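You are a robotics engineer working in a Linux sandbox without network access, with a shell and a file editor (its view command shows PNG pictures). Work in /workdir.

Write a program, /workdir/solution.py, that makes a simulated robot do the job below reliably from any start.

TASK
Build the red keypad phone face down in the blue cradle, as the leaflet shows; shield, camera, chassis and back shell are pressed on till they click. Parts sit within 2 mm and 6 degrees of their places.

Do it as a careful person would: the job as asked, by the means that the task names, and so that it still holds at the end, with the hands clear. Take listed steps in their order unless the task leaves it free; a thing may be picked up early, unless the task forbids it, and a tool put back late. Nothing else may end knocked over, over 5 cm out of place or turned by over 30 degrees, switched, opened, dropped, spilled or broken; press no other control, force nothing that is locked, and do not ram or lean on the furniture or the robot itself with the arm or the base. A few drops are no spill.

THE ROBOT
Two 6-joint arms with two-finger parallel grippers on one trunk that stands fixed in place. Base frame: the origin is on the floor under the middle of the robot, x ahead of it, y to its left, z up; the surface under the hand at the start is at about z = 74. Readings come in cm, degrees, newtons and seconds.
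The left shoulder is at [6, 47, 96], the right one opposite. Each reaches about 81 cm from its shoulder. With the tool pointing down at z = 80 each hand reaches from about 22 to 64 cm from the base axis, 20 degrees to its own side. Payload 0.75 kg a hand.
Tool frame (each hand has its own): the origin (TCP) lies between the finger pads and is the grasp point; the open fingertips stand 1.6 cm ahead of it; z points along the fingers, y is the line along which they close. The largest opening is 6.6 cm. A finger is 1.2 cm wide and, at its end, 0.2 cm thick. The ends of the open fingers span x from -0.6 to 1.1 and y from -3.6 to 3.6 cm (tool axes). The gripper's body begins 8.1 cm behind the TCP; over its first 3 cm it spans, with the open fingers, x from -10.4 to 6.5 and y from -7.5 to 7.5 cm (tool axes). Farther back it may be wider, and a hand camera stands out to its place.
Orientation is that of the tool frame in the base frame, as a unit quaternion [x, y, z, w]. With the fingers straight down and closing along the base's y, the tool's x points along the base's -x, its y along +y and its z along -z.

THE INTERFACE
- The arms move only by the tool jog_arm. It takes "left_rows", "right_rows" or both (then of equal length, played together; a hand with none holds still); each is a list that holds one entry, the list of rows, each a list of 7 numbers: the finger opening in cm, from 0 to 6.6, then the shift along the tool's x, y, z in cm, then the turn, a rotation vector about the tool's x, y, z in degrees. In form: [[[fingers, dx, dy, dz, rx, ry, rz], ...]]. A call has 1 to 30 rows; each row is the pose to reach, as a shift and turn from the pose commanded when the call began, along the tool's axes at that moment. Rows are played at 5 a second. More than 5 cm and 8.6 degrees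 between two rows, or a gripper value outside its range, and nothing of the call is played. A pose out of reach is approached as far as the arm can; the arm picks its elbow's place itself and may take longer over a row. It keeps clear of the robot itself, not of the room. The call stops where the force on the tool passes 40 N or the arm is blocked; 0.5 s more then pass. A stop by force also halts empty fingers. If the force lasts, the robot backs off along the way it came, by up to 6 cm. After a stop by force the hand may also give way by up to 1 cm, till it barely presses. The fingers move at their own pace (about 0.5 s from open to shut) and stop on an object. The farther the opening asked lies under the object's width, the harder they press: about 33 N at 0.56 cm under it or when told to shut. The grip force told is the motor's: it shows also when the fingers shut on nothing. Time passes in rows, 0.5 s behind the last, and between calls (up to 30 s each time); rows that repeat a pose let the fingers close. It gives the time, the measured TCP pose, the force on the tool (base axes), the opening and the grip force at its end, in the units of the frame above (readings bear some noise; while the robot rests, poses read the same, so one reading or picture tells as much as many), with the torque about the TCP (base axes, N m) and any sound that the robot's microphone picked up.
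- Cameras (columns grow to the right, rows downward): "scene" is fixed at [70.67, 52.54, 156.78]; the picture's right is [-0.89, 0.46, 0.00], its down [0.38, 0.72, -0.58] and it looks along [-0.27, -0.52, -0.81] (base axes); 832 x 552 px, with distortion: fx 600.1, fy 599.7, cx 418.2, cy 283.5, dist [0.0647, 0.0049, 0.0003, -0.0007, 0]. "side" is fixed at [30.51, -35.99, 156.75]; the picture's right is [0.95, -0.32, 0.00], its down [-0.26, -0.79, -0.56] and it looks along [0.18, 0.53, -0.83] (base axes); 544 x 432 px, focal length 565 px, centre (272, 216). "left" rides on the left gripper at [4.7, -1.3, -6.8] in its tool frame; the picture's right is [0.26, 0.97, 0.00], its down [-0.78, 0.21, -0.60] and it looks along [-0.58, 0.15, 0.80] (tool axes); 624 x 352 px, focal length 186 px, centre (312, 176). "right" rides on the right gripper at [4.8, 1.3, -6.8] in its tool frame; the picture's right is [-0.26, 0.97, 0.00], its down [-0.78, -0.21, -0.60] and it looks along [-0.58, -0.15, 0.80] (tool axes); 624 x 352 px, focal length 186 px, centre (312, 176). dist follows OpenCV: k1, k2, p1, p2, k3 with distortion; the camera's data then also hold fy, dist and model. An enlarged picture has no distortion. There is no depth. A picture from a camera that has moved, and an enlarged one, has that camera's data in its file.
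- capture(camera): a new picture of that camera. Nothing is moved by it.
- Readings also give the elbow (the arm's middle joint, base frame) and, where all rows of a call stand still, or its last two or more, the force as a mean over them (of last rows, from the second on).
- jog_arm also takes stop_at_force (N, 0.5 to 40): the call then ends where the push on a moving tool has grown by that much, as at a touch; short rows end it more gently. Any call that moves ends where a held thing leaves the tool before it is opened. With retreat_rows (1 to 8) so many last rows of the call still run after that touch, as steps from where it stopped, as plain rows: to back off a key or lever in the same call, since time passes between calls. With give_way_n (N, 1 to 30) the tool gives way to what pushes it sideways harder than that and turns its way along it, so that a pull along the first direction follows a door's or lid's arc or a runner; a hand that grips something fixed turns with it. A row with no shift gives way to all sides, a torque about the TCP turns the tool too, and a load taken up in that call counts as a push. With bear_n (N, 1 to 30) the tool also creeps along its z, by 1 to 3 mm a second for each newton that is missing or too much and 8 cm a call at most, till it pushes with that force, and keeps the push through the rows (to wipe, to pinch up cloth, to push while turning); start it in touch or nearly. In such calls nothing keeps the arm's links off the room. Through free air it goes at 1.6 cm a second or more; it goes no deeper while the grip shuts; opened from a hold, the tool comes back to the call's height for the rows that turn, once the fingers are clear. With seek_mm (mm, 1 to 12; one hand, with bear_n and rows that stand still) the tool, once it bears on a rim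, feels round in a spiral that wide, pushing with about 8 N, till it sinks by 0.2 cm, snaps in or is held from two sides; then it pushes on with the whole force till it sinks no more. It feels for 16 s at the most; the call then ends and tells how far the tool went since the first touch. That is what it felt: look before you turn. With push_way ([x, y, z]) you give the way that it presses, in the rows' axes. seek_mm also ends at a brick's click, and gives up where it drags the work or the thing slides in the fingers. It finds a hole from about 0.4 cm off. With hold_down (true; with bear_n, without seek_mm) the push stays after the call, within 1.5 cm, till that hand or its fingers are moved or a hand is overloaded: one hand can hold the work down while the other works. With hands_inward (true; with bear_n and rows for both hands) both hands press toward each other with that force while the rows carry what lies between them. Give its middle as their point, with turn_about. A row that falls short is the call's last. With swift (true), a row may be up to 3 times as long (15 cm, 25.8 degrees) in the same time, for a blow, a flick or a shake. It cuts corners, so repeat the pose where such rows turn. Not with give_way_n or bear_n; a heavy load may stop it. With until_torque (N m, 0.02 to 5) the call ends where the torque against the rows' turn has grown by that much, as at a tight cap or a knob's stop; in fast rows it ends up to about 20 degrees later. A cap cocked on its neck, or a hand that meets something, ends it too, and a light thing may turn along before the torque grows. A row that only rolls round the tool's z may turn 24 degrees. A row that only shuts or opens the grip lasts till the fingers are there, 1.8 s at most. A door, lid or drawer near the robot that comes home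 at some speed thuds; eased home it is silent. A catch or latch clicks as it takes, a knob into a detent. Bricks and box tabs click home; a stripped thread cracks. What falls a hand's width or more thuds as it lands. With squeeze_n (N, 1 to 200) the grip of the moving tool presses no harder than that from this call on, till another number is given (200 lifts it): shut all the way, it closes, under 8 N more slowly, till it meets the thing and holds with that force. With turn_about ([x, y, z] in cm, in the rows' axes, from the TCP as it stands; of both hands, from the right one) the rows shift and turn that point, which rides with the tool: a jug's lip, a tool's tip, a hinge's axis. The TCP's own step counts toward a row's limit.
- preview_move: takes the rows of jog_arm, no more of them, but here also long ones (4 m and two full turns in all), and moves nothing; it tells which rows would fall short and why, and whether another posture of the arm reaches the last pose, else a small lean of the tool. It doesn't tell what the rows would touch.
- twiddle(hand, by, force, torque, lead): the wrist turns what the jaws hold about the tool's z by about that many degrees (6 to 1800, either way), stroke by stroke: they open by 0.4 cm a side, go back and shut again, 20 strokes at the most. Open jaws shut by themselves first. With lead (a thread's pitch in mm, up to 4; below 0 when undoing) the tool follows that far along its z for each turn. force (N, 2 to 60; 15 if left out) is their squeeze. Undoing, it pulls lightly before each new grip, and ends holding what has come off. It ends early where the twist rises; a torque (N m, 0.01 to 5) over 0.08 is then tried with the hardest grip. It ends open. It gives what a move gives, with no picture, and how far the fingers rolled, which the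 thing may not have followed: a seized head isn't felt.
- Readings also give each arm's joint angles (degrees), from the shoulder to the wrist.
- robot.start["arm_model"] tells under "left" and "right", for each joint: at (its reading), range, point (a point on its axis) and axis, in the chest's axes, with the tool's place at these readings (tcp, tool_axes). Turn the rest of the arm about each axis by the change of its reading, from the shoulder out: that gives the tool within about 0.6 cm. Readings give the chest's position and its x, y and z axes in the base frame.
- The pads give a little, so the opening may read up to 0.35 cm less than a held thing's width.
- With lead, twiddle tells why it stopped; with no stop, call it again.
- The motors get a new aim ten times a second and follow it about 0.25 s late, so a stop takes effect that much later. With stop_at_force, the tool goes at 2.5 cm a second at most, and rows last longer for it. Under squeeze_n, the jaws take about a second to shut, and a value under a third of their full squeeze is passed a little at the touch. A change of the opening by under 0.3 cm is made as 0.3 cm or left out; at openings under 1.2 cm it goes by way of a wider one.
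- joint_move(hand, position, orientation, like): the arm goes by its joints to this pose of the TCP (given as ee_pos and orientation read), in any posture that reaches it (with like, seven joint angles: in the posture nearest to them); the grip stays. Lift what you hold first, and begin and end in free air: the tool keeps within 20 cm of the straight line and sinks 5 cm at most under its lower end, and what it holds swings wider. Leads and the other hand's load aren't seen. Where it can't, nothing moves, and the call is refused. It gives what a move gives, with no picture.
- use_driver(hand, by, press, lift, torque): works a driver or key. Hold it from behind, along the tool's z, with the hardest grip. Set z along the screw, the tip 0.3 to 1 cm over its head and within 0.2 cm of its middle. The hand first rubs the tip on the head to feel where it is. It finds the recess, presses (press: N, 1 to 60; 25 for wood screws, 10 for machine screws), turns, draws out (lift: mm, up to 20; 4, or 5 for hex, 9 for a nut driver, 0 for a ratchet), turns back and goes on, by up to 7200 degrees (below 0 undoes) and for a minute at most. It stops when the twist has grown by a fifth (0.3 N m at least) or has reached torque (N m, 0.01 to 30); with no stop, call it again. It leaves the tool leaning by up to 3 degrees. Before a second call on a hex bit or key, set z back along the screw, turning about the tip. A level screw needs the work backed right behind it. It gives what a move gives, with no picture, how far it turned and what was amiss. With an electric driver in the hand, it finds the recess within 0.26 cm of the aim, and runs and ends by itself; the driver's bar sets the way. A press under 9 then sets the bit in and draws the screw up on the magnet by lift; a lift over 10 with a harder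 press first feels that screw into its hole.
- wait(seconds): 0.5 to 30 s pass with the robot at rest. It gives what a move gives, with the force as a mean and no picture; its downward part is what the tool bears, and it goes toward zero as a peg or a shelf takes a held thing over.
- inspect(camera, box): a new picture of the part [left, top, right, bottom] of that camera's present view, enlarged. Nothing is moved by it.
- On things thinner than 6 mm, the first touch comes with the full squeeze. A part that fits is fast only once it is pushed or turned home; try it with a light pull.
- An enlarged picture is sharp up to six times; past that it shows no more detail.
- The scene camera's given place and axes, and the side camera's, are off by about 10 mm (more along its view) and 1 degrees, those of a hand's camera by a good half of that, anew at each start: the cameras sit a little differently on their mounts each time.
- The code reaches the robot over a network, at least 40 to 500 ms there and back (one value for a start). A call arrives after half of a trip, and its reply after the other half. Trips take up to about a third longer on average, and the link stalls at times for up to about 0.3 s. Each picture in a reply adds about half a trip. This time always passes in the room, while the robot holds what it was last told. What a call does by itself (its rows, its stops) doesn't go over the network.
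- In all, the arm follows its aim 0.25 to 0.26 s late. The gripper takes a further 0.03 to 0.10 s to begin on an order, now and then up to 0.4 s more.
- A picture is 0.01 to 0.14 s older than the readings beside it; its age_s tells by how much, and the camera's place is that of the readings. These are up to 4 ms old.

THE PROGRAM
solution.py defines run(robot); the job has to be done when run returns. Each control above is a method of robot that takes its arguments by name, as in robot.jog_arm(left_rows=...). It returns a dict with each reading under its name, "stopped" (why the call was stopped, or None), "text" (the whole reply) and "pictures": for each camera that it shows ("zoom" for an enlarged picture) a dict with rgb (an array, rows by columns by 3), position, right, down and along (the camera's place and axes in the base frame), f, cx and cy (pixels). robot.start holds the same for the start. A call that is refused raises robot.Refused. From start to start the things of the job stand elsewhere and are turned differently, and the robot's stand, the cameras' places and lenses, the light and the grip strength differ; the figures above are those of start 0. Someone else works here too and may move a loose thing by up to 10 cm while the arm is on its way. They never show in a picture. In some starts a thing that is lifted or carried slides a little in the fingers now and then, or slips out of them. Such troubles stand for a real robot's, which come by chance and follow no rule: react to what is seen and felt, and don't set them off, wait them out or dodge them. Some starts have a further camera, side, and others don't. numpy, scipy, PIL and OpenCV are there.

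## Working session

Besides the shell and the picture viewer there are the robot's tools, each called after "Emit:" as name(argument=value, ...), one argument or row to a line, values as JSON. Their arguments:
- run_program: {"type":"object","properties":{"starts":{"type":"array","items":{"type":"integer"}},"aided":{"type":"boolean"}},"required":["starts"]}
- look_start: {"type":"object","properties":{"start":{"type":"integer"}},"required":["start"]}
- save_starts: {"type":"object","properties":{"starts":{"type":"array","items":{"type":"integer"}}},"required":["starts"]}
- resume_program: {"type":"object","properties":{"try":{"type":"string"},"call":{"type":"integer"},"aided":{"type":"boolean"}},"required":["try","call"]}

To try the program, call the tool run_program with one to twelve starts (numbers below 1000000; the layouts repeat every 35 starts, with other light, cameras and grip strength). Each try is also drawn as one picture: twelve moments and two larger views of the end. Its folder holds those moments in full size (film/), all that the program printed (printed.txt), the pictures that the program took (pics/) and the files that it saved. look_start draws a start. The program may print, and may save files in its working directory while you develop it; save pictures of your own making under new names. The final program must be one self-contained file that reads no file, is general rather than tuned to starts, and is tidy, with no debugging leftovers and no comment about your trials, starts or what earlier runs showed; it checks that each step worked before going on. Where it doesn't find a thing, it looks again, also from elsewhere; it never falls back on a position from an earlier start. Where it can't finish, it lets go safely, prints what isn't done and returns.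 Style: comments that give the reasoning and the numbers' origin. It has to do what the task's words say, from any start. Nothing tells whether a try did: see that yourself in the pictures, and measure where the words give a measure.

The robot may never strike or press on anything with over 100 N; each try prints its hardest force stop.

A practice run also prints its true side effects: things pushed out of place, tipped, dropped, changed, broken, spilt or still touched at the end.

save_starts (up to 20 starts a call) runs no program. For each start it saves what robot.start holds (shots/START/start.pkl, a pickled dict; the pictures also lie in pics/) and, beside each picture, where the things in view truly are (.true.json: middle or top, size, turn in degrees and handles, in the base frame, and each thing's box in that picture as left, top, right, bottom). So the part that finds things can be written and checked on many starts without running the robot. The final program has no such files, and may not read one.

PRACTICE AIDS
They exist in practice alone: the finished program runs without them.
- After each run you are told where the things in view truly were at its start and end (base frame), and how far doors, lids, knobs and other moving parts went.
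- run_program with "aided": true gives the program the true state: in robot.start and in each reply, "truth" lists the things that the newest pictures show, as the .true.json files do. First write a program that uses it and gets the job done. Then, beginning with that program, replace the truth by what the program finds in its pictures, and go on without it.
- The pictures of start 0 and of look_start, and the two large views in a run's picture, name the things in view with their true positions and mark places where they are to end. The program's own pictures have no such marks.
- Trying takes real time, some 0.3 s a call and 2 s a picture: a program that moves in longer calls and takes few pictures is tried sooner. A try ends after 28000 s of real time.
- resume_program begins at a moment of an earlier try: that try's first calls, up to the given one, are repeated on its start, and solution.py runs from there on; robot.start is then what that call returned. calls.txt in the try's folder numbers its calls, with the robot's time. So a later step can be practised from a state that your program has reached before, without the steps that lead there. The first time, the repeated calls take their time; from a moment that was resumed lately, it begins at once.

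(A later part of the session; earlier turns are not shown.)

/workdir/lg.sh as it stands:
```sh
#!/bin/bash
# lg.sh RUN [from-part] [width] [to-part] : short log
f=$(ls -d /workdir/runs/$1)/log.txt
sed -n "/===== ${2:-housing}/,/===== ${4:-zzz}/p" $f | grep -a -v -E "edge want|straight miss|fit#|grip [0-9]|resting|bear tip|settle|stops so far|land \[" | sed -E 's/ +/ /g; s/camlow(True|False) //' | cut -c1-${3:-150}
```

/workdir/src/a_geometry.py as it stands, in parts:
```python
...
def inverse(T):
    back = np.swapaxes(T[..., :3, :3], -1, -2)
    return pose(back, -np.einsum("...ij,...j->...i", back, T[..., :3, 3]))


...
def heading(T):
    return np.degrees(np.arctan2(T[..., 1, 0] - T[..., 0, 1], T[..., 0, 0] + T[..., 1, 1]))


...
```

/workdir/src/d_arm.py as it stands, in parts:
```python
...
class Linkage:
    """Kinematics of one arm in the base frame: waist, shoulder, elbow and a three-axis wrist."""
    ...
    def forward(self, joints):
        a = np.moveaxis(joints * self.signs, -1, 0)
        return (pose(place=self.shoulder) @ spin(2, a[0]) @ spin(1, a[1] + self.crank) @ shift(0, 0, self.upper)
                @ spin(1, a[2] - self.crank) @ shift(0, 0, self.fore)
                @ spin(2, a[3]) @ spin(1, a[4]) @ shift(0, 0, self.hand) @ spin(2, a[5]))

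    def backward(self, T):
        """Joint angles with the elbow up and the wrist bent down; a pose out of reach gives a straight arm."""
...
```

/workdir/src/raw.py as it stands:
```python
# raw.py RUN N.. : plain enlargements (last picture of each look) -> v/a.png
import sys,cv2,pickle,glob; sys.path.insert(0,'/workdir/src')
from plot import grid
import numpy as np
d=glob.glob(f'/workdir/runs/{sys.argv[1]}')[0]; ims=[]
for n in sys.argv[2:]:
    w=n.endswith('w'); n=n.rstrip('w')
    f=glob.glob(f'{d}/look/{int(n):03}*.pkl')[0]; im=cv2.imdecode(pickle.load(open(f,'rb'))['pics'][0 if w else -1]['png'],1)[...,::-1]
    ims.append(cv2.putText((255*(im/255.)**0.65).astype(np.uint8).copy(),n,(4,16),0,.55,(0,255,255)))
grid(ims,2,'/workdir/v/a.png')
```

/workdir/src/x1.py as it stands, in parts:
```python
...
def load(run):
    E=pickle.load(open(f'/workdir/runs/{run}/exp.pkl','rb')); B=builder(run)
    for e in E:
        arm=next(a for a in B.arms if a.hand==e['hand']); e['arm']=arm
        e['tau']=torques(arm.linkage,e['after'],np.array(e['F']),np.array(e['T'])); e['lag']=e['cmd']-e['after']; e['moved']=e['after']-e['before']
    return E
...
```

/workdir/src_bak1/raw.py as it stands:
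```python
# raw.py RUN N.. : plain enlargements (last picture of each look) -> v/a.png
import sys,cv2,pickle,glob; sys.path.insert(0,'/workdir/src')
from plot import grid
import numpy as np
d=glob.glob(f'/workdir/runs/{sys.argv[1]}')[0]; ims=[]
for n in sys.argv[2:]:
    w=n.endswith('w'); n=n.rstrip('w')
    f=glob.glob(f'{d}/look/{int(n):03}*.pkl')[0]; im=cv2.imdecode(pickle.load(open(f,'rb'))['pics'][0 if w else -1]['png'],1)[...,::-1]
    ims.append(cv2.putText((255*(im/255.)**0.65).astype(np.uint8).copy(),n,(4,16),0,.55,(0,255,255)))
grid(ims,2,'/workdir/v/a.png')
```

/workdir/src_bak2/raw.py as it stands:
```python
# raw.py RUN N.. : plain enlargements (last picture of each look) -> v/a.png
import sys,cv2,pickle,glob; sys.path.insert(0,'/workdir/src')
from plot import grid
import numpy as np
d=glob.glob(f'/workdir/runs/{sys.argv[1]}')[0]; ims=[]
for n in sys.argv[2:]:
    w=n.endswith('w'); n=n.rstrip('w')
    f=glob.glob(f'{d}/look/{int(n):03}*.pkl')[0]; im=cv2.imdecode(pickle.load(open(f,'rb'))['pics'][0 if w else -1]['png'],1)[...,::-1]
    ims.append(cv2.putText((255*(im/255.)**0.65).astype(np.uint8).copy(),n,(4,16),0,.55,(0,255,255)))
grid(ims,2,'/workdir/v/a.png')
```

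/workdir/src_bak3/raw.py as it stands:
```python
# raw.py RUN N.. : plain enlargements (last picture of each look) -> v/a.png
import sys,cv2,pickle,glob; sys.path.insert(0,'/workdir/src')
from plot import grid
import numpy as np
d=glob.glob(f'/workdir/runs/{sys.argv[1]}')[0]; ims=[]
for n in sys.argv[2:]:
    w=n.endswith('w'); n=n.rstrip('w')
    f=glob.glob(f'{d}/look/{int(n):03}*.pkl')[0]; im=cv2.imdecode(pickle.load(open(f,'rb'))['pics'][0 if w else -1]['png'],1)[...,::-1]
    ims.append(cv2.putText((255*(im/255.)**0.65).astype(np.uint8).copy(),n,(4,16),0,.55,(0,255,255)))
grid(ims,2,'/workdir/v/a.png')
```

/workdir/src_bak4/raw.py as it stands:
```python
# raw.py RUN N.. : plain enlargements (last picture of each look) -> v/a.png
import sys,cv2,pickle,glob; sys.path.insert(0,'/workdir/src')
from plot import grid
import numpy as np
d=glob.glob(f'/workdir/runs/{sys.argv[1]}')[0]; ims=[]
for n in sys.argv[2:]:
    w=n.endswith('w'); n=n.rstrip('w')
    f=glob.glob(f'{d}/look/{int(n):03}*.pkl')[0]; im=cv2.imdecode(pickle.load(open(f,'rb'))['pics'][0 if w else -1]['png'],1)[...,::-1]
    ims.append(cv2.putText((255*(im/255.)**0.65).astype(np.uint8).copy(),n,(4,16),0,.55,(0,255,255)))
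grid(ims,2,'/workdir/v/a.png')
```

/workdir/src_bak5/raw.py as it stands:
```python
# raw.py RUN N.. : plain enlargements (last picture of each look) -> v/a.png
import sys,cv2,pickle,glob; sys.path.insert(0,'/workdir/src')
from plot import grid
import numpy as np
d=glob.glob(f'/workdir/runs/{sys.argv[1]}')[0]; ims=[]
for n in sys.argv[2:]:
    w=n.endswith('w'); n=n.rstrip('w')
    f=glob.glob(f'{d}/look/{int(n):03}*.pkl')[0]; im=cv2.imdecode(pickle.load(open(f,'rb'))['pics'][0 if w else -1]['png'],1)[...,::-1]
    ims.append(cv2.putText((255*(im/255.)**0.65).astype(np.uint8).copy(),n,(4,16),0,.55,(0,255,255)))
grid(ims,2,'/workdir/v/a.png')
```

View /workdir/v/a.png

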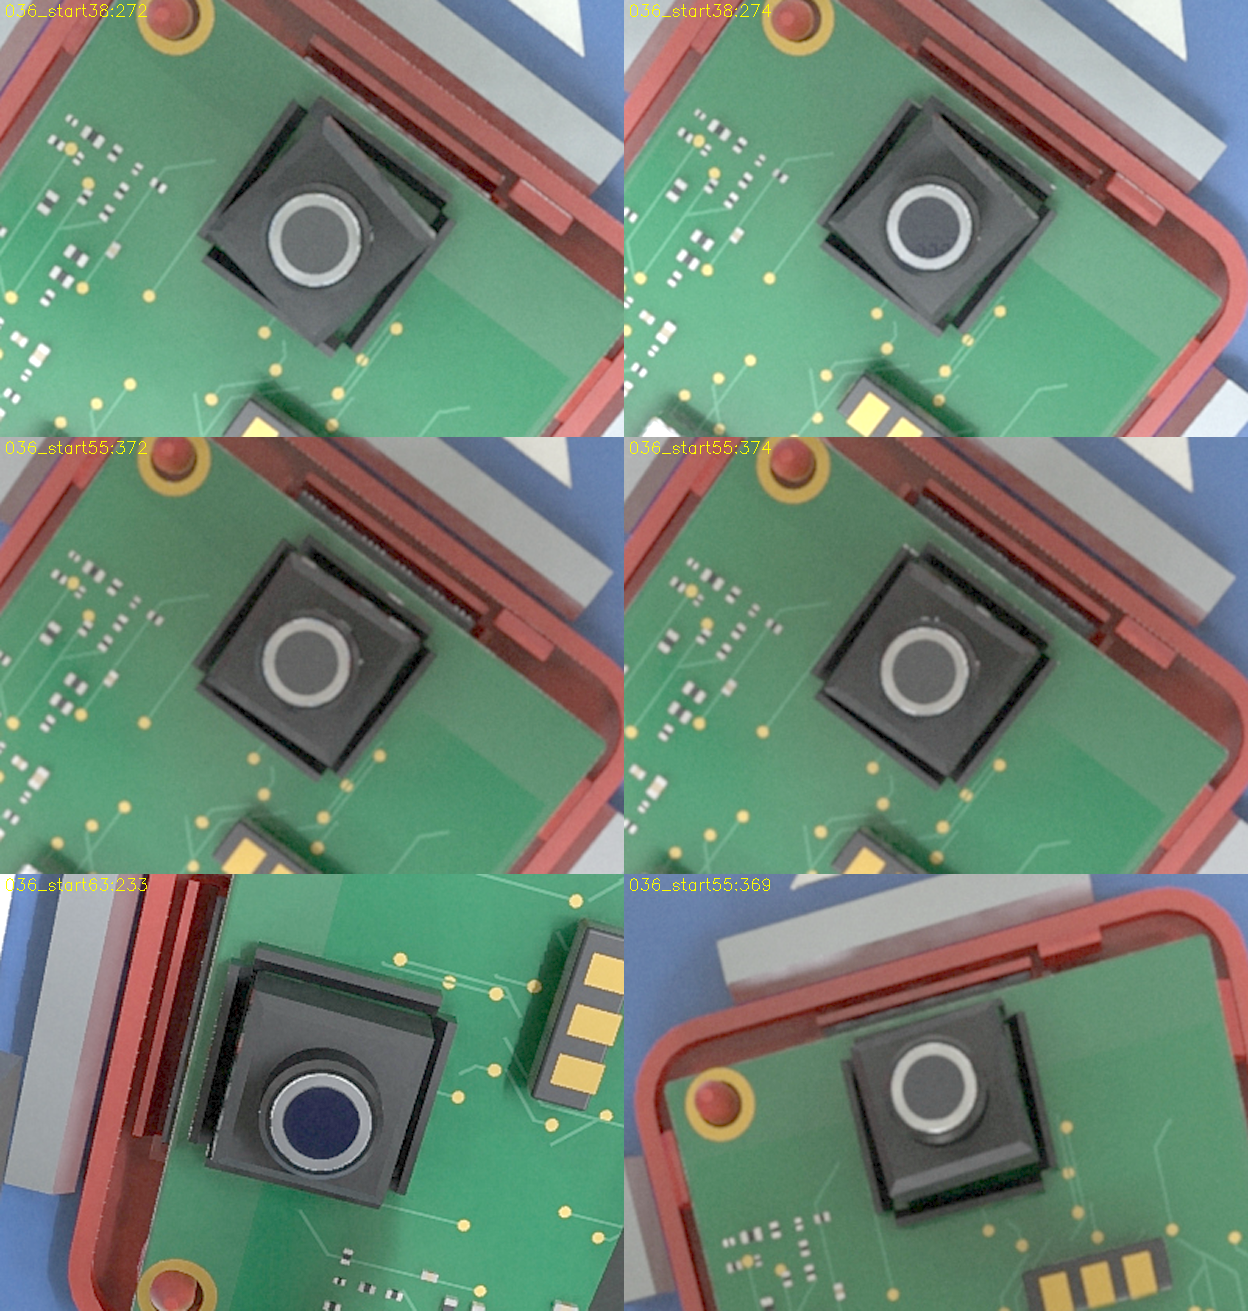

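```bash
cd /workdir; awk -F'[][ ]' '$2>=1056 && $2<=1084' runs/036_start57/log.txt | sed -E 's/ +/ /g' | cut -c1-230; echo; awk -F'[][ ]' '$2>=508 && $2<=548' runs/036_start62/log.txt | sed -E 's/ +/ /g' | cut -c1-230
```

```text
[1056 1303] edge want [-0.12 0.04 -0.03] miss [-0.03 0.04 0.18] F [-11.5, -9.2, 3.2]
[1057 1304] edge want [ 0.03 -0.04 -0.33] miss [0.1 0.09 0.09] F [-2.0, -2.5, 2.7]
[1058 1306] edge want [-0.1 -0.09 -0.09] miss [-0.01 0.05 0.45] F [-11.8, -10.3, 3.1]
[1059 1306] edge want [ 0.01 -0.05 -0.45] miss [0.07 0.09 0.5 ] F [-6.2, -4.8, 2.9]
[1060 1307] edge want [-0.07 -0.09 -0.5 ] miss [0.02 0.02 0.1 ] F [-1.6, -2.1, 4.1]
[1061 1308] edge want [-0.02 -0.02 -0.3 ] miss [-0.02 -0. 0.23] F [-8.3, -7.2, 3.0]
[1062 1309] edge want [ 0.02 0. -0.35] miss [0.01 0.01 0.03] F [-1.0, -1.7, 7.2]
[1062 1309] land [0.01 0.01 0.01]
[1064 1309] fit#292 r agr0.75 inn [-0.05 -0.01 0.03 0.02 -0.03 -0.03] camer0.53 chass0.80 louds0.75 lamp0.84 batte0.78 grip [-0. -0. -0. -0.02 0.01 -0.01]
[1064 1309] aim [ 0.08 0.03 0.12 0.89 -1.5 -0.13] raised 0.05
[1065 1312] straight miss [ 0.21 0.29 1.59 0.81 -0.67 0.32] band [ 0.02 -0.27 0.36 -0.06 -0.21 0.08]
[1067 1312] fit#293 r agr0.77 inn [-0.04 -0.02 0.1 -0.14 -0.02 0.13] camer0.61 chass0.81 louds0.77 lamp0.85 batte0.82 grip [ 0. 0. -0. -0.03 0.02 0.01]
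[1067 1312] aim [ 0.42 0.34 2.05 1.52 -2.33 0.3 ] raised 0.05
[1068 1314] TEXT right hand out of reach, approached as far as the arm can: row 4 (row 4: joint 2 at its end (1 is at the shoulder); short by 0.4 cm and 2.0 degrees)
[1068 1314] straight miss [ 0.3 0. 0.16 1.32 -1.95 -0.05] band [ 0.02 -0.27 0.36 -0.06 -0.21 0.08]
[1069 1315] TEXT right hand out of reach, approached as far as the arm can: row 3 (row 3: joint 2 at its end (1 is at the shoulder); short by 0.3 cm and 1.0 degrees)
[1069 1315] straight miss [-0.01 -0.25 -2.48 1.12 -0.95 -0.4 ] band [ 0.02 -0.27 0.36 -0.06 -0.21 0.08]
[1070 1317] TEXT right hand out of reach, approached as far as the arm can: row 3 (row 3: joint 2 at its end (1 is at the shoulder); short by 0.4 cm and 1.0 degrees)
[1070 1317] straight miss [ 0. -0.18 -1.34 1.42 -1. -0.93] band [ 0.02 -0.27 0.36 -0.06 -0.21 0.08]
[1071 1318] TEXT right hand out of reach, approached as far as the arm can: row 4 (row 4: joint 2 at its end (1 is at the shoulder); short by 0.9 cm and 1.0 degrees)
[1071 1318] straight miss [-0.04 -0.2 -2.6 1.43 -1.47 -1. ] band [ 0.02 -0.27 0.36 -0.06 -0.21 0.08]
[1072 1319] TEXT right hand out of reach, approached as far as the arm can: row 3 (row 3: joint 2 at its end (1 is at the shoulder); short by 0.4 cm and 1.0 degrees)
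[1072 1319] straight miss [-0.05 -0.18 -1.46 1.77 -1.65 -0.89] band [ 0.02 -0.27 0.36 -0.06 -0.21 0.08]
[1073 1321] TEXT right hand out of reach, approached as far as the arm can: row 4 (row 4: joint 2 at its end (1 is at the shoulder); short by 0.8 cm and 1.0 degrees)
[1073 1321] straight miss [-0.12 -0.19 -2.72 2.04 -1.81 -1.29] band [ 0.02 -0.27 0.36 -0.06 -0.21 0.08]
[1074 1322] STOPPED stopped in row 3 (right hand): the force on the tool passed its limit at 40 N (the readings are from after the stop); the commanded pose is now the measured one
[1074 1322] TEXT right hand out of reach, approached as far as the arm can: row 2 (row 2: joint 2 at its end (1 is at the shoulder); short by 0.5 cm and 1.0 degrees)
[1074 1322] PUT battery (-8.80 -7.67 0.48 h-99.0 t1.4) False room23.0
[1075 1325] straight miss [-0.18 -0.05 -1.11 -0.28 0.43 -0.11] band [ 0.02 -0.27 0.36 -0.06 -0.21 0.08]
[1080 1337] fit#294 r agr0.74 inn [ 0. -0.01 0.09 -0.24 0.07 -0.01] batte0.72 grip [ 0. -0.02 -0.02 0.05 0.06 0.05]
[1080 1337] fit#295 r agr0.74 inn [-0. -0. -0.01 0. -0. 0.03] batte0.82 grip [-0.04 -0. 0.05 -0.12 -1.91 -0.71]
[1080 1337] refind battery [-0.01 -0.02 0.19 -0.35 -0.45 0.07]
[1080 1337] aim [-0.05 -0.12 3.24 -0.6 -0.26 0.07] raised 0.0
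[1081 1340] straight miss [-0.03 -0.2 -0.05 -0.08 0.22 -0.05] band [ 0.02 -0.27 0.36 -0.06 -0.21 0.08]
[1083 1340] fit#296 r agr0.72 inn [ 0.01 0. 0.02 -0.03 -0.07 0.06] batte0.82 grip [-0. -0. 0.01 0.02 -0.06 -0. ]
[1083 1340] aim [ 0.1 -0.26 1.27 -0.09 0.21 0.07] raised -0.0
[1084 1342] edge want [-0.1 0.26 -0.82] miss [-0.02 0.04 0.13] F [0.8, 1.9, 1.3]

[508 748] straight miss [ 0.12 0.11 0.15 0.11 -0.03 -0.06] band [ 0.01 0.14 -0.2 -0.04 0.14 0.05]
[510 748] fit#171 r agr0.77 inn [ 0.04 0.01 -0.03 -0.05 -0.04 -0.03] camer0.79 grip [ 0.09 0.02 0.04 -2.97 4.43 0.54]
[510 748] picked True True gap 1.1 vs plan [ 0.08 0.03 0.04 -3.74 1.3 2.04]
[510 748] PUT camera (4.73 -0.06 2.20 h-0.1 t5.1) True room3.1
[513 755] fit#172 r agr0.75 inn [ 0.11 -0.06 0.02 -0.06 -0.09 -0.14] housi0.67 board0.78 camer0.68 grip [ 0. -0. 0. -0.06 0.07 0.08]
[513 755] aim [-0.06 0.11 3.02 0.01 -0.26 0.13] raised 0.0
[514 759] straight miss [ 0.26 0.07 0.43 0.18 -0.57 -0.01] band [ 0.01 0.14 -0.2 -0.04 0.14 0.05]
[516 759] fit#173 r agr0.73 inn [-0. -0.03 -0.01 0.04 -0.04 -0.05] housi0.69 board0.73 camer0.71 grip [-0. -0. 0. 0.05 0.03 -0.03]
[516 759] aim [ 0.15 0.09 1.69 0.31 -0.55 0.07] raised 0.0
[517 762] edge want [-0.15 -0.09 -0.79] miss [-0.11 -0.18 -0.48] F [2.6, 1.4, 0.5]
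[518 764] edge want [0.11 0.18 0.23] miss [-0.09 -0.01 0.04] F [-6.8, -5.6, 1.6]
[520 764] fit#174 r agr0.75 inn [ 0. 0.02 0.03 0.04 -0.09 -0.05] housi0.68 earpi0.72 board0.73 camer0.63 grip [ 0. 0. 0. 0.02 0.07 -0.02]
[520 764] fit#175 r agr0.74 inn [-0. -0. 0. 0.01 -0.01 0. ] housi0.68 earpi0.66 board0.72 camer0.72 grip [-0.05 0.01 -0.01 0.29 -2.88 -0.22]
[520 764] refind camera [-0.01 0.02 0. 1.48 0.5 0.25]
[520 764] aim [-0.17 0.08 0.73 1.75 0.05 0.18] raised 0.0
[521 767] edge want [ 0.16 -0.06 -0.28] miss [0.06 0.07 0.3 ] F [1.4, 1.0, 0.7]
[522 769] edge want [-0.06 -0.07 -0.45] miss [0.07 0.01 0.2 ] F [-1.1, -0.4, 1.3]
[523 770] edge want [-0.07 -0.01 -0.2 ] miss [0.09 0.04 0.15] F [0.1, -0.9, 2.0]
[524 772] edge want [-0.09 -0.04 -0.15] miss [ 0.05 -0.13 0.01] F [-1.2, -0.1, 0.8]
[525 773] edge want [-0.05 0.13 -0.01] miss [ 0.06 -0.07 0.04] F [-2.2, -3.3, 1.2]
[526 774] edge want [-0.06 0.07 -0.04] miss [-0.03 0.07 0.03] F [2.1, 1.5, 1.5]
[527 776] edge want [ 0.03 -0.07 -0.03] miss [-0.04 -0. -0.02] F [-0.6, -0.2, -0.1]
[528 777] edge want [ 0.04 0. -0.18] miss [-0.06 -0. 0.17] F [-5.0, -4.4, 2.5]
[529 779] edge want [ 0.06 0. -0.29] miss [ 0.07 -0.01 0.11] F [-3.9, -2.5, 1.9]
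[530 780] edge want [-0.07 0.01 -0.11] miss [ 0.08 -0. 0.11] F [-0.8, -1.4, 1.7]
[531 781] edge want [-0.08 0. -0.13] miss [0.09 0.01 0.04] F [7.8, 4.1, 3.1]
[531 781] land [ 0.09 0.01 -0. ]
[532 783] edge want [ 0. 0. -0.04] miss [0.01 0. 0.11] F [-4.3, -4.4, 2.1]
[533 784] grip 0.0 gap 1.07 force 26.3 moved [0.01 0.01 0.08]
[534 787] bear tip [ 4.89 -0.47 2.61] F [-3.9, -1.3, 13.5]
[535 789] bear tip [ 4.89 -0.5 2.52] F [4.5, 8.0, 18.9]
[536 791] bear tip [ 4.89 -0.54 2.41] F [7.3, 10.2, 24.4]
[537 793] TEXT right hand out of reach, approached as far as the arm can: row 5 (row 5: joint 2 at its end (1 is at the shoulder); short by 0.4 cm and 1.0 degrees)
[537 793] bear tip [ 4.9 -0.62 2.36] F [12.4, 16.1, 28.3]
[538 794] STOPPED stopped in row 2 (right hand): the force on the tool passed its limit at 40 N (the readings are from after the stop); the commanded pose is now the measured one
[538 794] TEXT right hand out of reach, approached as far as the arm can: row 1 (row 1: joint 2 at its end (1 is at the shoulder); short by 2.5 cm and 3.0 degrees)
[538 794] PUT camera (4.74 -0.09 2.20 h-0.2 t5.1) True room2.9
[539 797] straight miss [-0.21 -0.31 -0.96 -1.24 0.88 -0.1 ] band [ 0.01 0.21 -0.2 0.09 0.11 -0.01]
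[543 800] fit#176 r agr0.64 inn [ 0.02 -0.03 -0.04 -0.05 0.23 -0.01] housi0.67 earpi0.49 board0.62 camer0.46 grip [0.04 0.01 0.02 0.37 0.52 0.22]
[543 800] fit#177 r agr0.65 inn [-0. 0. -0. -0. 0.01 -0.02] housi0.66 earpi0.54 board0.64 camer0.82 grip [-0.02 -0.03 -0.01 2.11 -0.58 1.75]
[543 800] refind camera [-0.05 0.15 0.32 12.15 3.74 0.19]
[543 800] put REPLAN [ 0.36 -0.01 -0.13 2.56 12.77 2.83] True
[543 800] PUT camera (4.60 -0.14 2.24 h-1.2 t9.0) True room3.5
[546 804] fit#178 r agr0.68 inn [-0.04 -0.01 0.04 -0.34 -0.01 -0.16] camer0.77 grip [ 0. 0. -0. -0.09 0.06 -0.04]
[546 804] aim [ 0.01 0.35 3.95 0.17 -0.29 -0.17] raised 0.07
[547 807] straight miss [-0.03 -0.09 -0.22 -0.07 0.19 0.01] band [ 0.01 0.21 -0.2 0.09 0.11 -0.01]
```

```bash
cd /workdir; cat > /tmp/oor.py <<'EOF'
import pickle,sys,glob,re
from h_job import *
np.set_printoptions(precision=2,suppress=True,linewidth=200)
def moves(run):
    f=open(f'/workdir/runs/{run}/moves.pkl','rb'); out=[]
    while True:
        try: out.append(pickle.load(f))
        except EOFError: return out
st=pickle.load(open('/workdir/runs/036_start57/start.pkl','rb')); L=Linkage(st,'right'); print(L.limits.T)
M=[m for m in moves('036_start57') if 1065<=m['call']<=1073]
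true=None
for m in M:
    c0=L.forward(m['cmd0']); c1=L.forward(m['cmds'][-1])
    if true is None: true=c0
    true=true@inverse(c0)@c1
    print(m['call'],'believed',m['cmds'][-1],'if kept',L.backward(true),'after',m['after'],'lag',L.backward(true)-m['after'])
EOF
./py /tmp/oor.py; grep -a -h -A3 "STOPPED" runs/036*/log.txt | grep -a -E "STOPPED|straight miss" | sed -E 's/ +/ /g' | cut -c1-210 | head -40
```

```text
[[-175. -104.    2. -175. -105. -175.]
 [ 175.   70.  178.  175.  126.  175.]]
1065 believed [ 41.7   65.1   28.92  16.72  63.3  127.15] if kept [ 41.7   65.1   28.92  16.72  63.3  127.15] after [ 41.67  67.84  28.17  16.93  64.37 126.79] lag [ 0.02 -2.73  0.75 -0.21 -1.07  0.36]
1068 believed [ 41.46  71.4   20.15  16.3   69.93 129.33] if kept [ 41.46  71.4   20.15  16.3   69.93 129.33] after [ 41.47  67.97  29.08  16.88  63.7  126.77] lag [-0.01  3.43 -8.93 -0.58  6.23  2.56]
1069 believed [ 41.71  70.82  19.    16.15  71.56 129.88] if kept [ 41.67  75.82  11.24  15.96  77.48 131.99] after [ 41.36  68.13  31.45  17.58  62.09 126.34] lag [  0.32   7.69 -20.21  -1.62  15.39   5.65]
1070 believed [ 41.79  71.4   20.15  16.3   69.93 129.33] if kept [ 42.07  75.69  11.24  15.73  80.08 132.84] after [ 41.39  67.82  32.26  17.76  61.21 126.61] lag [  0.68   7.87 -21.02  -2.03  18.87   6.23]
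1071 believed [ 41.69  70.82  19.    16.15  71.56 129.88] if kept [ 42.33  74.44  11.24  15.46  84.14 133.54] after [ 41.5   66.96  34.11  17.6   59.86 126.33] lag [  0.83   7.49 -22.87  -2.14  24.29   7.21]
1072 believed [ 41.66  71.4   20.15  16.3   69.93 129.33] if kept [ 42.47  74.33  11.24  15.57  87.51 133.94] after [ 41.47  66.56  35.11  17.94  59.   125.8 ] lag [  1.     7.77 -23.87  -2.37  28.51   8.14]
1073 believed [ 41.65  70.82  19.    16.15  71.56 129.88] if kept [ 42.63  73.23  11.24  15.59  92.11 134.87] after [ 41.51  65.77  36.87  18.14  57.66 125.75] lag [  1.12   7.46 -25.63  -2.55  34.45   9.12]
[547 560] STOPPED stopped in row 8 (right hand): the held thing left the tool; the commanded pose is now the measured one
[154 229] STOPPED stopped in row 1 (left hand): the held thing left the tool; the commanded pose is now the measured one
[241 338] STOPPED stopped in row 1 (left hand): the held thing left the tool; the commanded pose is now the measured one
[270 362] STOPPED stopped in row 12 (left hand): the held thing left the tool; the commanded pose is now the measured one
[290 388] STOPPED stopped in row 5 (left hand): the held thing left the tool; the commanded pose is now the measured one
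[317 429] STOPPED stopped in row 6 (left hand): the held thing left the tool; the commanded pose is now the measured one
[493 639] STOPPED stopped in row 6 (left hand): the held thing left the tool; the commanded pose is now the measured one
[833 1035] STOPPED stopped in row 1 (right hand): the held thing left the tool; the commanded pose is now the measured one
[1074 1322] STOPPED stopped in row 3 (right hand): the force on the tool passed its limit at 40 N (the readings are from after the stop); the commanded pose is now the measured one
[1075 1325] straight miss [-0.18 -0.05 -1.11 -0.28 0.43 -0.11] band [ 0.02 -0.27 0.36 -0.06 -0.21 0.08]
[302 365] STOPPED stopped in row 3 (left hand): the held thing left the tool; the commanded pose is now the measured one
[538 794] STOPPED stopped in row 2 (right hand): the force on the tool passed its limit at 40 N (the readings are from after the stop); the commanded pose is now the measured one
[539 797] straight miss [-0.21 -0.31 -0.96 -1.24 0.88 -0.1 ] band [ 0.01 0.21 -0.2 0.09 0.11 -0.01]
```

```bash
cd /workdir; for f in runs/036*/log.txt; do grep -a -A12 "left the tool" $f | grep -a -m8 "straight miss" | sed -E 's/ +/ /g' | cut -c1-70 | head -3; done; echo; ./lg.sh 036_start40 housing 130 display; ./lg.sh 036_start55 board 130 shield | grep -a -v -E "^\[[0-9 ]+\] aim .* (0\.[89]|1\.|2\.|3\.)[0-9]* -?[0-9.]+ -?[0-9.]+ -?[0-9.]+ ?\]"
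```

```text
[550 564] straight miss [ 0.11 -0.12 -0.28 -0.3 -0.15 -0.32] band [-0.
[157 234] straight miss [-0.06 0.01 -0.35 0.26 0.24 0.05] band [-0.02 
[244 343] straight miss [-0.03 0.01 -0.25 0.21 0.22 0.12] band [ 0. 0.
[250 356] straight miss [ 0.22 -0.14 -0.01 -0.18 -0.37 0.05] band [ 0.
[273 366] straight miss [-0.05 -0.04 -0.23 0.07 0.13 -0.25] band [ 0.0
[293 393] straight miss [ 0.16 -0.06 0.1 0.02 -0.11 0.14] band [ 0.02 
[320 433] straight miss [-0.05 0.05 -0.17 0.31 0.35 -0.13] band [ 0.02
[305 370] straight miss [-0.06 0.11 -0.36 0.43 0.15 -0.08] band [ 0. -

[83 103] ===== housing
[83 103] PICK housing (6.51 9.99 1.10 h-0.1 t0.8) left lean12 room12.7 tip [-0.65 0. 0.11] z0.01 w5.40
[100 122] picked True True gap 5.35 vs plan [ 0.16 -0.03 0.07 1.23 0.39 0.17]
[100 122] PUT housing (0.00 0.00 1.40 h0.0 t0.0) True room8.4
[103 126] aim [-0.06 -0.17 2.92 0.01 0.08 -0.16] raised -0.0
[106 129] aim [ 0.02 -0.01 1.1 0.14 0.07 0.01] raised 0.0
[112 133] aim [ 0.11 -0.06 1.05 0.45 0.23 0.23] raised 0.0
[120 142] land CAUGHT [ 0.06 -0.07 0.26]
[123 144] aim [ 0.07 -0.17 0.91 0.44 0.29 0.03] raised 0.0
[131 153] land CAUGHT [ 0.06 -0.06 0.28]
[134 154] aim [ 0.14 -0.2 1.01 -0.64 -0.42 0.03] raised -0.0
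[143 163] land CAUGHT [ 0.04 -0. 0.22]
[146 165] aim [ 0.08 0.04 0.78 -1.15 -1. 0.15] raised 0.0
[149 167] aim [ 0.02 -0.01 1.34 0.01 -0.04 0.01] raised 0.0
[154 170] aim [ 0.14 -0.01 0.98 -0.32 -0.25 -0.12] raised 0.0
[161 178] land CAUGHT [ 0.1 -0.07 0.23]
[164 179] aim [ 0.12 -0.03 0.8 0.04 -0.37 -0.31] raised 0.0
[174 190] land CAUGHT [ 0.06 -0.07 0.31]
[177 192] aim [ 0.09 -0.11 0.89 -0.88 -1.15 -0.26] raised 0.0
[180 194] aim [ 0.03 -0.11 1.3 -0. -0.04 -0.17] raised 0.0
[185 199] aim [-0.02 0.06 1.01 0.13 0.27 -0.14] raised 0.0
[196 210] land CAUGHT [ 0.05 -0.09 0.29]
[203 217] put done True True (-0.01 0.02 1.41 h-0.0 t0.2) off [-0.01 0.02 0.01 -0.04 -0.17 -0.03]
[203 217] ===== display
[778 973] ===== board
[778 973] PICK board (6.54 -10.02 1.12 h-0.0 t0.4) right lean20 room12.7 tip [-0.07 0. 0.27] z0.10 w1.82
[800 1001] picked True True gap 1.73 vs plan [ 0.18 -0.01 0.1 -0.21 0.44 -0.49]
[800 1001] PUT board (0.04 -0.04 2.05 h-0.0 t0.4) True room5.2
[824 1026] land CAUGHT [-0.06 0.08 0.23]
[833 1035] STOPPED stopped in row 1 (right hand): the held thing left the tool; the commanded pose is now the measured one
[833 1035] hunt board
[840 1042] find board True (0.17 -1.03 2.02 h3.4 t0.2)
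[840 1042] PICK board (0.17 -1.03 2.02 h3.4 t0.2) right lean20 room9.9 tip [-0.02 0. 0.33] z0.17 w1.82
[861 1071] picked True True gap 1.71 vs plan [ 0.15 -0.02 0.05 0.1 0.93 0.17]
[861 1071] PUT board (0.09 -0.02 2.05 h-0.0 t0.2) True room5.2
[883 1094] land CAUGHT [0.07 0.09 0.23]
[895 1106] land CAUGHT [0.12 0.05 0.25]
[913 1124] land CAUGHT [0.08 0.02 0.3 ]
[929 1140] land CAUGHT [0.08 0.01 0.27]
[949 1162] land CAUGHT [-0.02 0.02 0.23]
[962 1176] land CAUGHT [0.06 0.02 0.31]
[969 1183] put done True True (0.27 0.13 2.25 h0.6 t5.8) off [0.17 0.09 0.19 5.75 0.55 0.6 ]
[969 1183] PICK board (0.27 0.13 2.25 h0.6 t5.8) right lean21 room10.9 tip [-0.07 0. 0.26] z0.09 w1.82
[986 1201] picked True True gap 1.71 vs plan [ 0.21 0.01 0.15 -0.76 1.22 0.12]
[986 1201] PUT board (0.11 -0.01 2.06 h-0.1 t0.1) True room4.8
[1005 1222] land CAUGHT [0.09 0.07 0.25]
[1021 1238] land CAUGHT [0.13 0.09 0.17]
[1040 1257] land CAUGHT [0.09 0.05 0.21]
[1050 1267] land CAUGHT [0.09 0.05 0.23]
[1074 1295] land CAUGHT [0.02 0.01 0.25]
[1084 1306] land CAUGHT [ 0.1 -0. 0.23]
[1091 1313] put done True False (0.39 0.22 2.08 h-0.1 t0.6) off [ 0.41 0.18 0.01 0.29 -0.15 -0.1 ]
[1091 1313] hunt board
[1094 1316] find board True (0.46 0.18 2.08 h-0.1 t0.4)
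[1094 1316] PICK board (0.46 0.18 2.08 h-0.1 t0.4) right lean24 room6.1 tip [ 0.71 -0.31 0.3 ] z0.10 w2.63
[1098 1335] refind board [-0.01 -0.01 0.1 4.4 -0.29 -0.26]
[1098 1335] picked False True gap 6.6
[1098 1335] PICK board (0.42 0.19 2.20 h-0.2 t5.1) right lean28 room7.7 tip [0.71 0.32 0.27] z0.08 w2.63
[1119 1357] picked True True gap 2.52 vs plan [ 0.01 0.08 0.14 -2.65 0.16 0.08]
[1119 1357] PUT board (-0.04 0.03 2.08 h0.0 t0.5) True room3.3
[1142 1381] put done True True (0.06 0.03 2.08 h0.3 t0.4) off [ 0.04 0. -0.01 -0.11 -0.11 0.4 ]
[1142 1381] ===== shield
```

```bash
cd /workdir; awk -F'[][ ]' '$2>=861 && $2<=969' runs/036_start55/log.txt | grep -a -E "aim|land|fit#|straight" | sed -E 's/ +/ /g; s/band.*//' | cut -c1-190
```

```text
[861 1071] fit#268 r agr0.59 inn [-0.01 -0.03 -0.01 0.05 -0.01 -0.09] housi0.59 board0.78 grip [-0.07 -0.01 0. -1.08 0.34 0.13]
[864 1073] fit#269 r agr0.69 inn [ 0.02 0.02 -0.02 -0.02 0.02 0.08] board0.78 grip [-0.01 0. 0.01 -0.31 -0.02 -0.06]
[864 1073] aim [ 0.14 -0. 3.14 -0.33 0.23 -0.18] raised 0.0
[865 1076] straight miss [-0.02 -0.05 -0.17 -0.17 0.17 -0.1 ] 
[867 1076] fit#270 r agr0.57 inn [-0.01 0.02 0.02 0.01 -0.05 -0.07] board0.73 grip [ 0. 0.01 -0. -0.29 0.07 -0.05]
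[867 1076] aim [ 0.09 -0.15 1.16 -0.65 0.22 -0.19] raised 0.0
[871 1080] fit#271 r agr0.61 inn [-0.01 0.02 -0.02 0. -0.04 0. ] housi0.79 board0.73 grip [ 0. -0.02 -0. 0.28 0.07 -0.03]
[871 1080] aim [ 0.14 -0.03 0.82 -0.44 0.16 0.04] raised 0.0
[883 1094] land CAUGHT [0.07 0.09 0.23]
[884 1096] straight miss [ 0.01 0.08 -0.1 0.13 0.11 -0.08] 
[886 1096] fit#272 r agr0.62 inn [-0.01 -0.03 0.02 -0.06 0.01 -0.05] housi0.79 board0.75 grip [ 0. 0. -0.01 0.38 0.11 -0.07]
[886 1096] aim [ 0.19 0.03 0.86 -0.03 0.07 0.29] raised 0.0
[895 1106] land CAUGHT [0.12 0.05 0.25]
[896 1108] straight miss [ 0.1 0.21 0.2 0.23 -0.11 0.07] 
[898 1108] fit#273 r agr0.66 inn [ 0.01 0.01 -0. -0.01 0.01 0.02] housi0.79 board0.74 grip [-0. 0. -0.01 0.14 -0.12 0.18]
[898 1108] aim [ 0.38 0.19 1.16 1.42 -0.66 -0.08] raised 0.0
[899 1110] straight miss [ 0.04 0.06 -0.19 -0.05 -0.11 -0.08] 
[901 1110] fit#274 r agr0.58 inn [ 0.02 0.01 -0.01 0.04 -0.02 0.01] housi0.81 board0.74 grip [ 0. -0.01 0. 0.18 -0.1 0.06]
[901 1110] aim [ 0.18 -0.03 1.14 0.07 0.16 -0.1 ] raised 0.0
[905 1114] fit#275 r agr0.59 inn [-0.03 -0. -0.01 -0.04 -0. -0.02] housi0.75 board0.75 grip [-0. 0. 0. 0.14 -0.09 0.06]
[905 1114] aim [ 0.15 -0.02 0.93 -0.04 0.36 0.14] raised 0.0
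[913 1124] land CAUGHT [0.08 0.02 0.3 ]
[914 1126] straight miss [ 0.06 0.14 0.16 0.1 -0. 0.16] 
[916 1126] fit#276 r agr0.59 inn [-0.01 -0.01 0.02 0.03 -0.03 -0. ] housi0.80 board0.77 grip [ 0.01 0.01 -0. 0.12 0.18 -0.14]
[916 1126] aim [0.27 0.09 1.2 0.1 0.16 0.35] raised -0.0
[929 1140] land CAUGHT [0.08 0.01 0.27]
[930 1142] straight miss [ 0.03 0.14 0.25 0.46 -0.11 0.09] 
[932 1142] fit#277 r agr0.62 inn [ 0.01 0.02 0.01 -0.03 0.02 0. ] housi0.81 board0.75 grip [-0. 0. -0. -0.01 -0.06 0.09]
[932 1142] aim [ 0.29 0.06 1.22 1.34 -0.6 0.1 ] raised 0.0
[933 1144] straight miss [ 0.1 0.05 -0.11 -0.02 -0.08 0.25] 
[935 1144] fit#278 r agr0.60 inn [-0. 0. -0.01 0.02 -0.03 0.01] housi0.81 board0.73 grip [ 0. -0.01 0. 0.07 -0.09 0.07]
[935 1144] aim [ 0.24 -0.03 1.2 -0.18 0.2 0.14] raised -0.0
[939 1148] fit#279 r agr0.58 inn [ 0.02 0. 0. 0.01 -0.01 -0.02] housi0.78 board0.76 grip [-0. -0. 0. 0.04 -0.06 0.03]
[939 1148] aim [ 0.12 -0.03 0.99 -0.41 0.38 0.64] raised 0.0
[949 1162] land CAUGHT [-0.02 0.02 0.23]
[950 1164] straight miss [0. 0.1 0.01 0.12 0.13 0.04] 
[952 1164] fit#280 r agr0.57 inn [-0.01 -0. 0. -0.02 0.02 -0.02] housi0.83 board0.74 grip [-0. -0.01 -0. 0.23 -0.03 -0.27]
[952 1164] aim [ 0.1 -0.04 0.96 -0.36 0.47 0.87] raised 0.0
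[962 1176] land CAUGHT [0.06 0.02 0.31]
[965 1180] straight miss [ 0.06 0.07 0.17 0.12 -0.11 0.08] 
[969 1183] fit#281 r agr0.73 inn [-0. -0.01 -0. 0.01 0.02 0.01] housi0.75 board0.79
[969 1183] fit#282 r agr0.68 inn [-0. 0. -0.01 -0. -0.04 0. ] housi0.70 board0.67
```

```bash
cd /workdir; python3 src/raw.py 036_start55 271 271w 277 277w 281 281w
```

```text
(no output)
```

View /workdir/v/a.png

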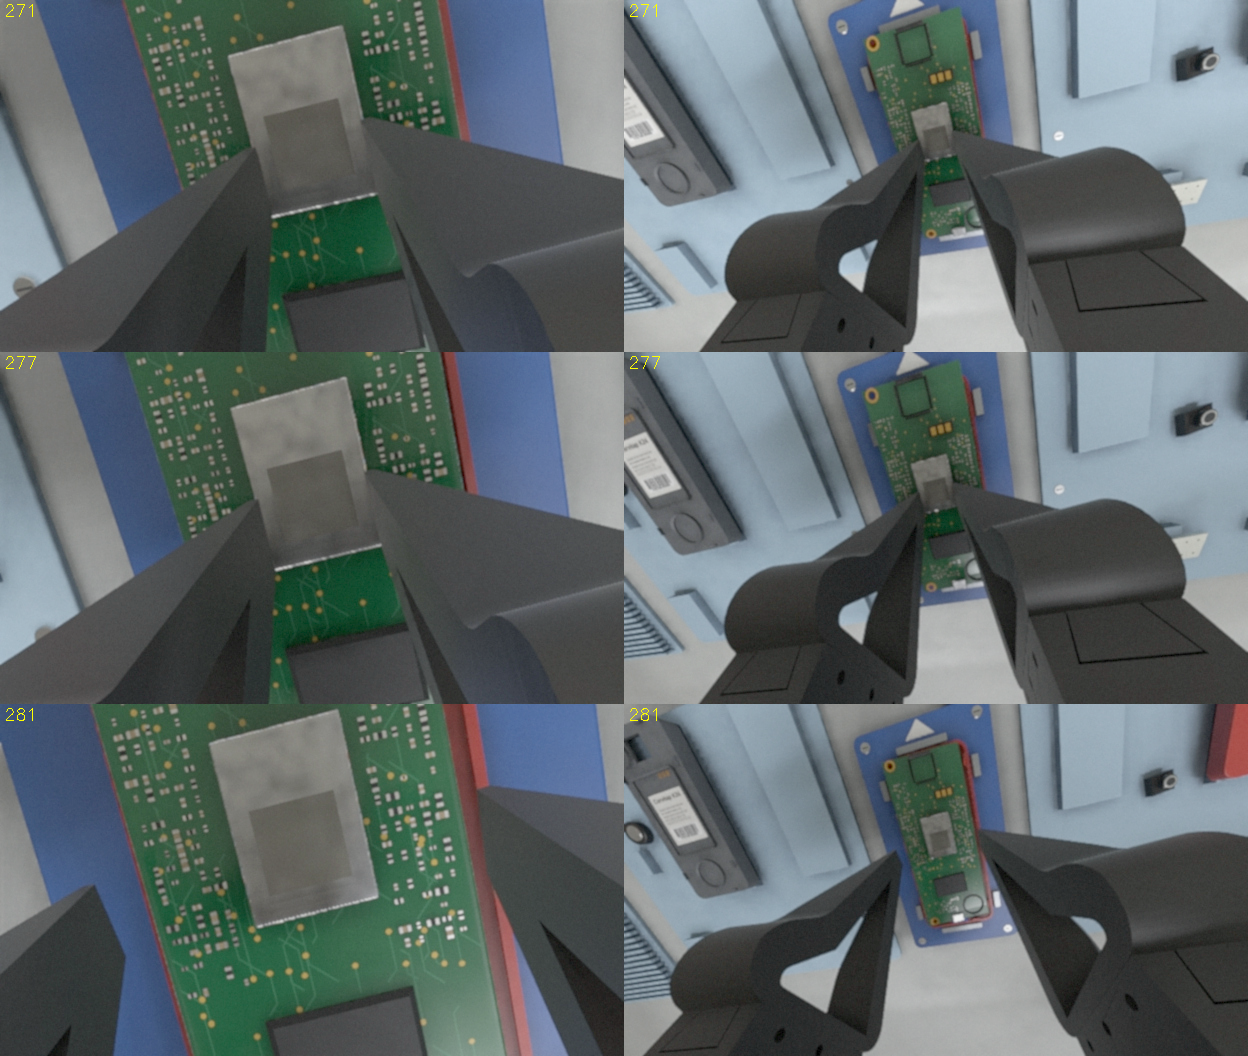

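```bash
cd /workdir; cat > /tmp/hd.py <<'EOF'
import pickle,sys,glob,re
from h_job import *
np.set_printoptions(precision=2,suppress=True,linewidth=200)
for d in sorted(glob.glob('/workdir/runs/'+sys.argv[1])):
    rows=[];last=None
    for f in sorted(glob.glob(d+'/look/*[0-9].pkl')):
        s=pickle.load(open(f,'rb'))['state']
        if 'housing' not in s['fitted']: continue
        held=next((a['held'] for a in s['arms'] if a['held']),None)
        n=len(s['fitted'])
        if n>6: break
        T=s['parts'][0][0]
        if held=='board' or (n==5 and not rows) or (n==6 and rows[-1][0]!='a'):
            rows.append(('B' if held=='board' else 'b' if n==5 else 'a',round(100*T[0,3]),round(100*T[1,3]),round(10*heading(T))))
    print(d[-2:],' '.join(f'{k}{x},{y},{h}' for k,x,y,h in rows[:1]+rows[1:-1][::max(1,len(rows)//14)]+rows[-1:]))
EOF
./py /tmp/hd.py '036*'
```

```text
38 b-1,5,1 B0,4,-1 B1,4,-1 B1,4,-1 B1,4,0 B1,4,0 a8,4,-1
40 b8,0,3 B1,2,5 B1,0,2 B1,1,2 B1,1,1 B2,1,3 B0,2,1 a2,4,0
50 b1,-3,3 B1,-4,0 B1,-4,0 B1,-4,0 B1,-4,-1 a7,2,0
54 b3,4,0 B-1,6,4 B-1,6,4 B0,6,4 B-3,2,1 B-5,2,0 B-6,3,-1 B-6,3,-1 B-6,3,-1 a-3,3,0
55 b2,-2,2 B4,-3,0 B4,-3,0 B6,-2,2 B9,-2,0 B9,-3,-1 B9,-2,-3 B9,-1,-2 B9,-3,-2 B5,-3,-1 B10,2,0 B11,-1,-1 B11,-2,-2 B10,-2,-3 B10,-3,-1 B10,-3,-3 B10,-3,-1 B-5,4,0 B-5,4,0 a2,3,-1
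57 b-1,-1,2 B2,1,2 B2,-1,0 B2,-1,0 B2,1,1 B2,0,1 a3,-3,0
59 b2,-2,3 B1,0,4 B1,0,4 B1,0,4 B2,-1,4 a4,2,1
62 b-8,3,1 B-4,2,1 B-4,2,2 B-4,2,2 B-4,2,2 a-1,3,-1
63 b-7,4,0 B-4,5,1 B-4,5,1 B-4,5,1 B-4,4,1 B-4,4,1 B-4,4,0 B-4,3,0 a-4,2,0
64 b1,3,-1 B-2,3,-1 B-2,3,-1 B-2,3,-1 B-3,4,0 B4,4,1 B5,2,1 B5,3,-2 B5,3,-2 B6,3,-2 a4,3,-2
65 b-4,-1,-3 B-3,-3,3 B-3,-3,3 B-3,-3,3 B-3,-3,3 a-3,-3,0
69 b2,3,-1 B10,3,1 B11,2,0 B11,3,0 B11,3,-1 B9,3,-1 a8,-1,-1
```

```bash
cd /workdir; grep -a -B3 -A1 "LOOK FAILED" runs/036*/log.txt | grep -a -E "fit#|FAILED" | sed -E 's/ +/ /g; s/runs.036_start//; s/.log.txt//' | cut -c1-150 | head -50
```

```text
38-[510 633] fit#164 r agr0.42 inn [ 0.02 0.01 0.02 -0.06 0.02 -0.08] earpi0.77 grip [-0.11 -0.02 -0.06 0.54 -0.03 0.3 ]
38-[510 633] fit#165 r agr0.42 inn [ 0.03 0.03 0.03 -0.15 0.12 -0.12] earpi0.77 grip [-0.11 -0.02 -0.06 0.53 -0.03 0.3 ]
38:[510 633] LOOK FAILED
38-[510 633] CHECK FAILED earpiece 0.7697139072738002
38-[1058 1358] fit#303 l agr0.42 inn [ 0.01 -0.05 -0. 0.04 -0.04 0.09] louds0.81 grip [ 0.08 0.01 0.03 1.11 -0.71 0.7 ]
38-[1058 1358] fit#304 l agr0.43 inn [-0.04 -0.05 0. 0.06 -0.19 0.29] louds0.81 grip [ 0.08 0.01 0.03 1.11 -0.71 0.7 ]
38:[1058 1358] LOOK FAILED
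38-[1058 1358] CHECK FAILED loudspeaker 0.8179785161332112
50-[267 376] fit#117 l agr0.29 inn [ 0.11 -0.05 0.24 0.09 -0.39 -0.02] housi0.42 displ0.41 earpi0.73 grip [-0. 0. 0. -0.05 -0.04 0.13]
50-[267 376] fit#118 l agr0.29 inn [ 0.1 -0.05 0.24 0.12 -0.67 -0.02] housi0.40 displ0.40 earpi0.73 grip [-0. 0. 0. -0.05 -0.04 0.13]
50:[267 376] LOOK FAILED
50-[267 376] CHECK FAILED earpiece 0.763624747812952
54-[766 1017] fit#248 l agr0.33 inn [-0.04 -0. 0.03 0.1 -0.02 0.09] louds0.78 grip [-0.03 0.01 -0.01 1.06 0.46 0.57]
54-[766 1017] fit#249 l agr0.34 inn [-0.06 -0.04 0.07 0.27 -0.18 0.16] louds0.78 grip [-0.03 0.01 -0.01 1.05 0.46 0.57]
54:[766 1017] LOOK FAILED
54-[766 1017] CHECK FAILED loudspeaker 0.7650168821495655
57-[785 951] fit#236 l agr0.42 inn [ 0.01 0.01 0.02 0.03 -0.02 0.01] louds0.80 grip [-0.07 0. -0.01 0.83 -0.09 0.57]
57-[785 951] fit#237 l agr0.43 inn [-0. 0.03 0.09 0.18 -0.19 0.01] louds0.80 grip [-0.07 0. -0.01 0.83 -0.09 0.57]
57:[785 951] LOOK FAILED
57-[785 951] CHECK FAILED loudspeaker 0.7484746326091307
57-[788 960] fit#238 l agr0.39 inn [ 0.02 -0. 0. 0.03 -0.06 0.01] louds0.80 grip [-0.07 0.01 -0.01 0.48 -0.17 0.09]
57-[788 960] fit#239 l agr0.39 inn [ 0.01 -0. 0.01 0.04 -0.11 0.02] louds0.80 grip [-0.07 0.01 -0.01 0.48 -0.17 0.11]
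57:[788 960] LOOK FAILED
57-[788 960] CHECK FAILED loudspeaker 0.7484746326091307
57-[791 967] fit#240 l agr0.37 inn [-0.01 0.02 0.03 -0. 0.02 0.01] louds0.79 grip [-0.07 0. -0.01 0.73 -0.08 0.05]
57-[791 967] fit#241 l agr0.37 inn [-0.02 0.02 0.04 0.01 -0.02 0.02] louds0.79 grip [-0.07 0. -0.01 0.73 -0.07 0.05]
57:[791 967] LOOK FAILED
57-[791 967] CHECK FAILED loudspeaker 0.7484746326091307
57-[823 1008] fit#250 l agr0.37 inn [-0.01 0.01 -0.02 0.02 -0.02 0.04] louds0.79 grip [-0.03 0.02 -0.01 0.95 -0.03 0.07]
57-[823 1008] fit#251 l agr0.37 inn [-0.02 0.02 -0.02 0.02 -0.02 0.08] louds0.79 grip [-0.03 0.02 -0.01 0.95 -0.03 0.07]
57:[823 1008] LOOK FAILED
57-[823 1008] CHECK FAILED loudspeaker 0.7460664026937956
57-[826 1016] fit#252 l agr0.32 inn [ 0.02 -0. 0.05 0.11 -0.05 -0.04] louds0.79 grip [-0.04 0.02 -0.01 0.76 -0.14 0.42]
57-[826 1016] fit#253 l agr0.32 inn [ 0.01 0. 0.05 0.03 -0.13 -0.03] louds0.79 grip [-0.04 0.02 -0.01 0.76 -0.15 0.43]
57:[826 1016] LOOK FAILED
57-[826 1016] CHECK FAILED loudspeaker 0.7460664026937956
57-[829 1022] fit#254 l agr0.38 inn [-0.01 0.01 0.02 0.02 -0. -0.06] louds0.80 grip [-0.04 0.01 -0.01 0.92 -0.02 0.29]
57-[829 1022] fit#255 l agr0.39 inn [ 0.01 0. 0.02 0.1 0.05 -0.07] louds0.80 grip [-0.04 0.01 -0.01 0.91 -0.02 0.29]
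57:[829 1022] LOOK FAILED
57-[829 1022] CHECK FAILED loudspeaker 0.7460664026937956
62-[625 951] fit#202 l agr0.45 inn [-0.01 0.01 -0.03 -0.05 -0.04 -0.01] housi0.72 earpi0.56 board0.20 camer0.66 grip [-0.02 -0. 0.02 0.22 -0.43 -0.07]
62-[625 951] fit#203 l agr0.44 inn [-0.02 0.01 -0.03 -0.05 -0.06 -0. ] housi0.73 earpi0.55 board0.18 camer0.66 grip [-0.02 -0. 0.02 0.22 -0.42 -0.07]
62:[625 951] LOOK FAILED
62-[625 951] CHECK FAILED camera 0.5826268862708942
62-[703 1097] fit#225 l agr0.65 inn [-0.02 -0.02 0. 0.02 -0.13 0.05] board0.69
62-[705 1097] fit#226 l agr0.44 inn [ 0.03 0.05 -0. -0.03 0.02 -0.04] 
62-[705 1097] fit#227 l agr0.43 inn [ 0.03 0.05 -0. -0.03 0.01 -0.03] 
62:[705 1097] LOOK FAILED
62-[705 1097] CHECK FAILED buzzer 0.7958944868557881
63-[899 967] fit#268 l agr0.43 inn [-0.02 0.05 0.01 -0.04 -0.03 -0.04] lamp0.01
```

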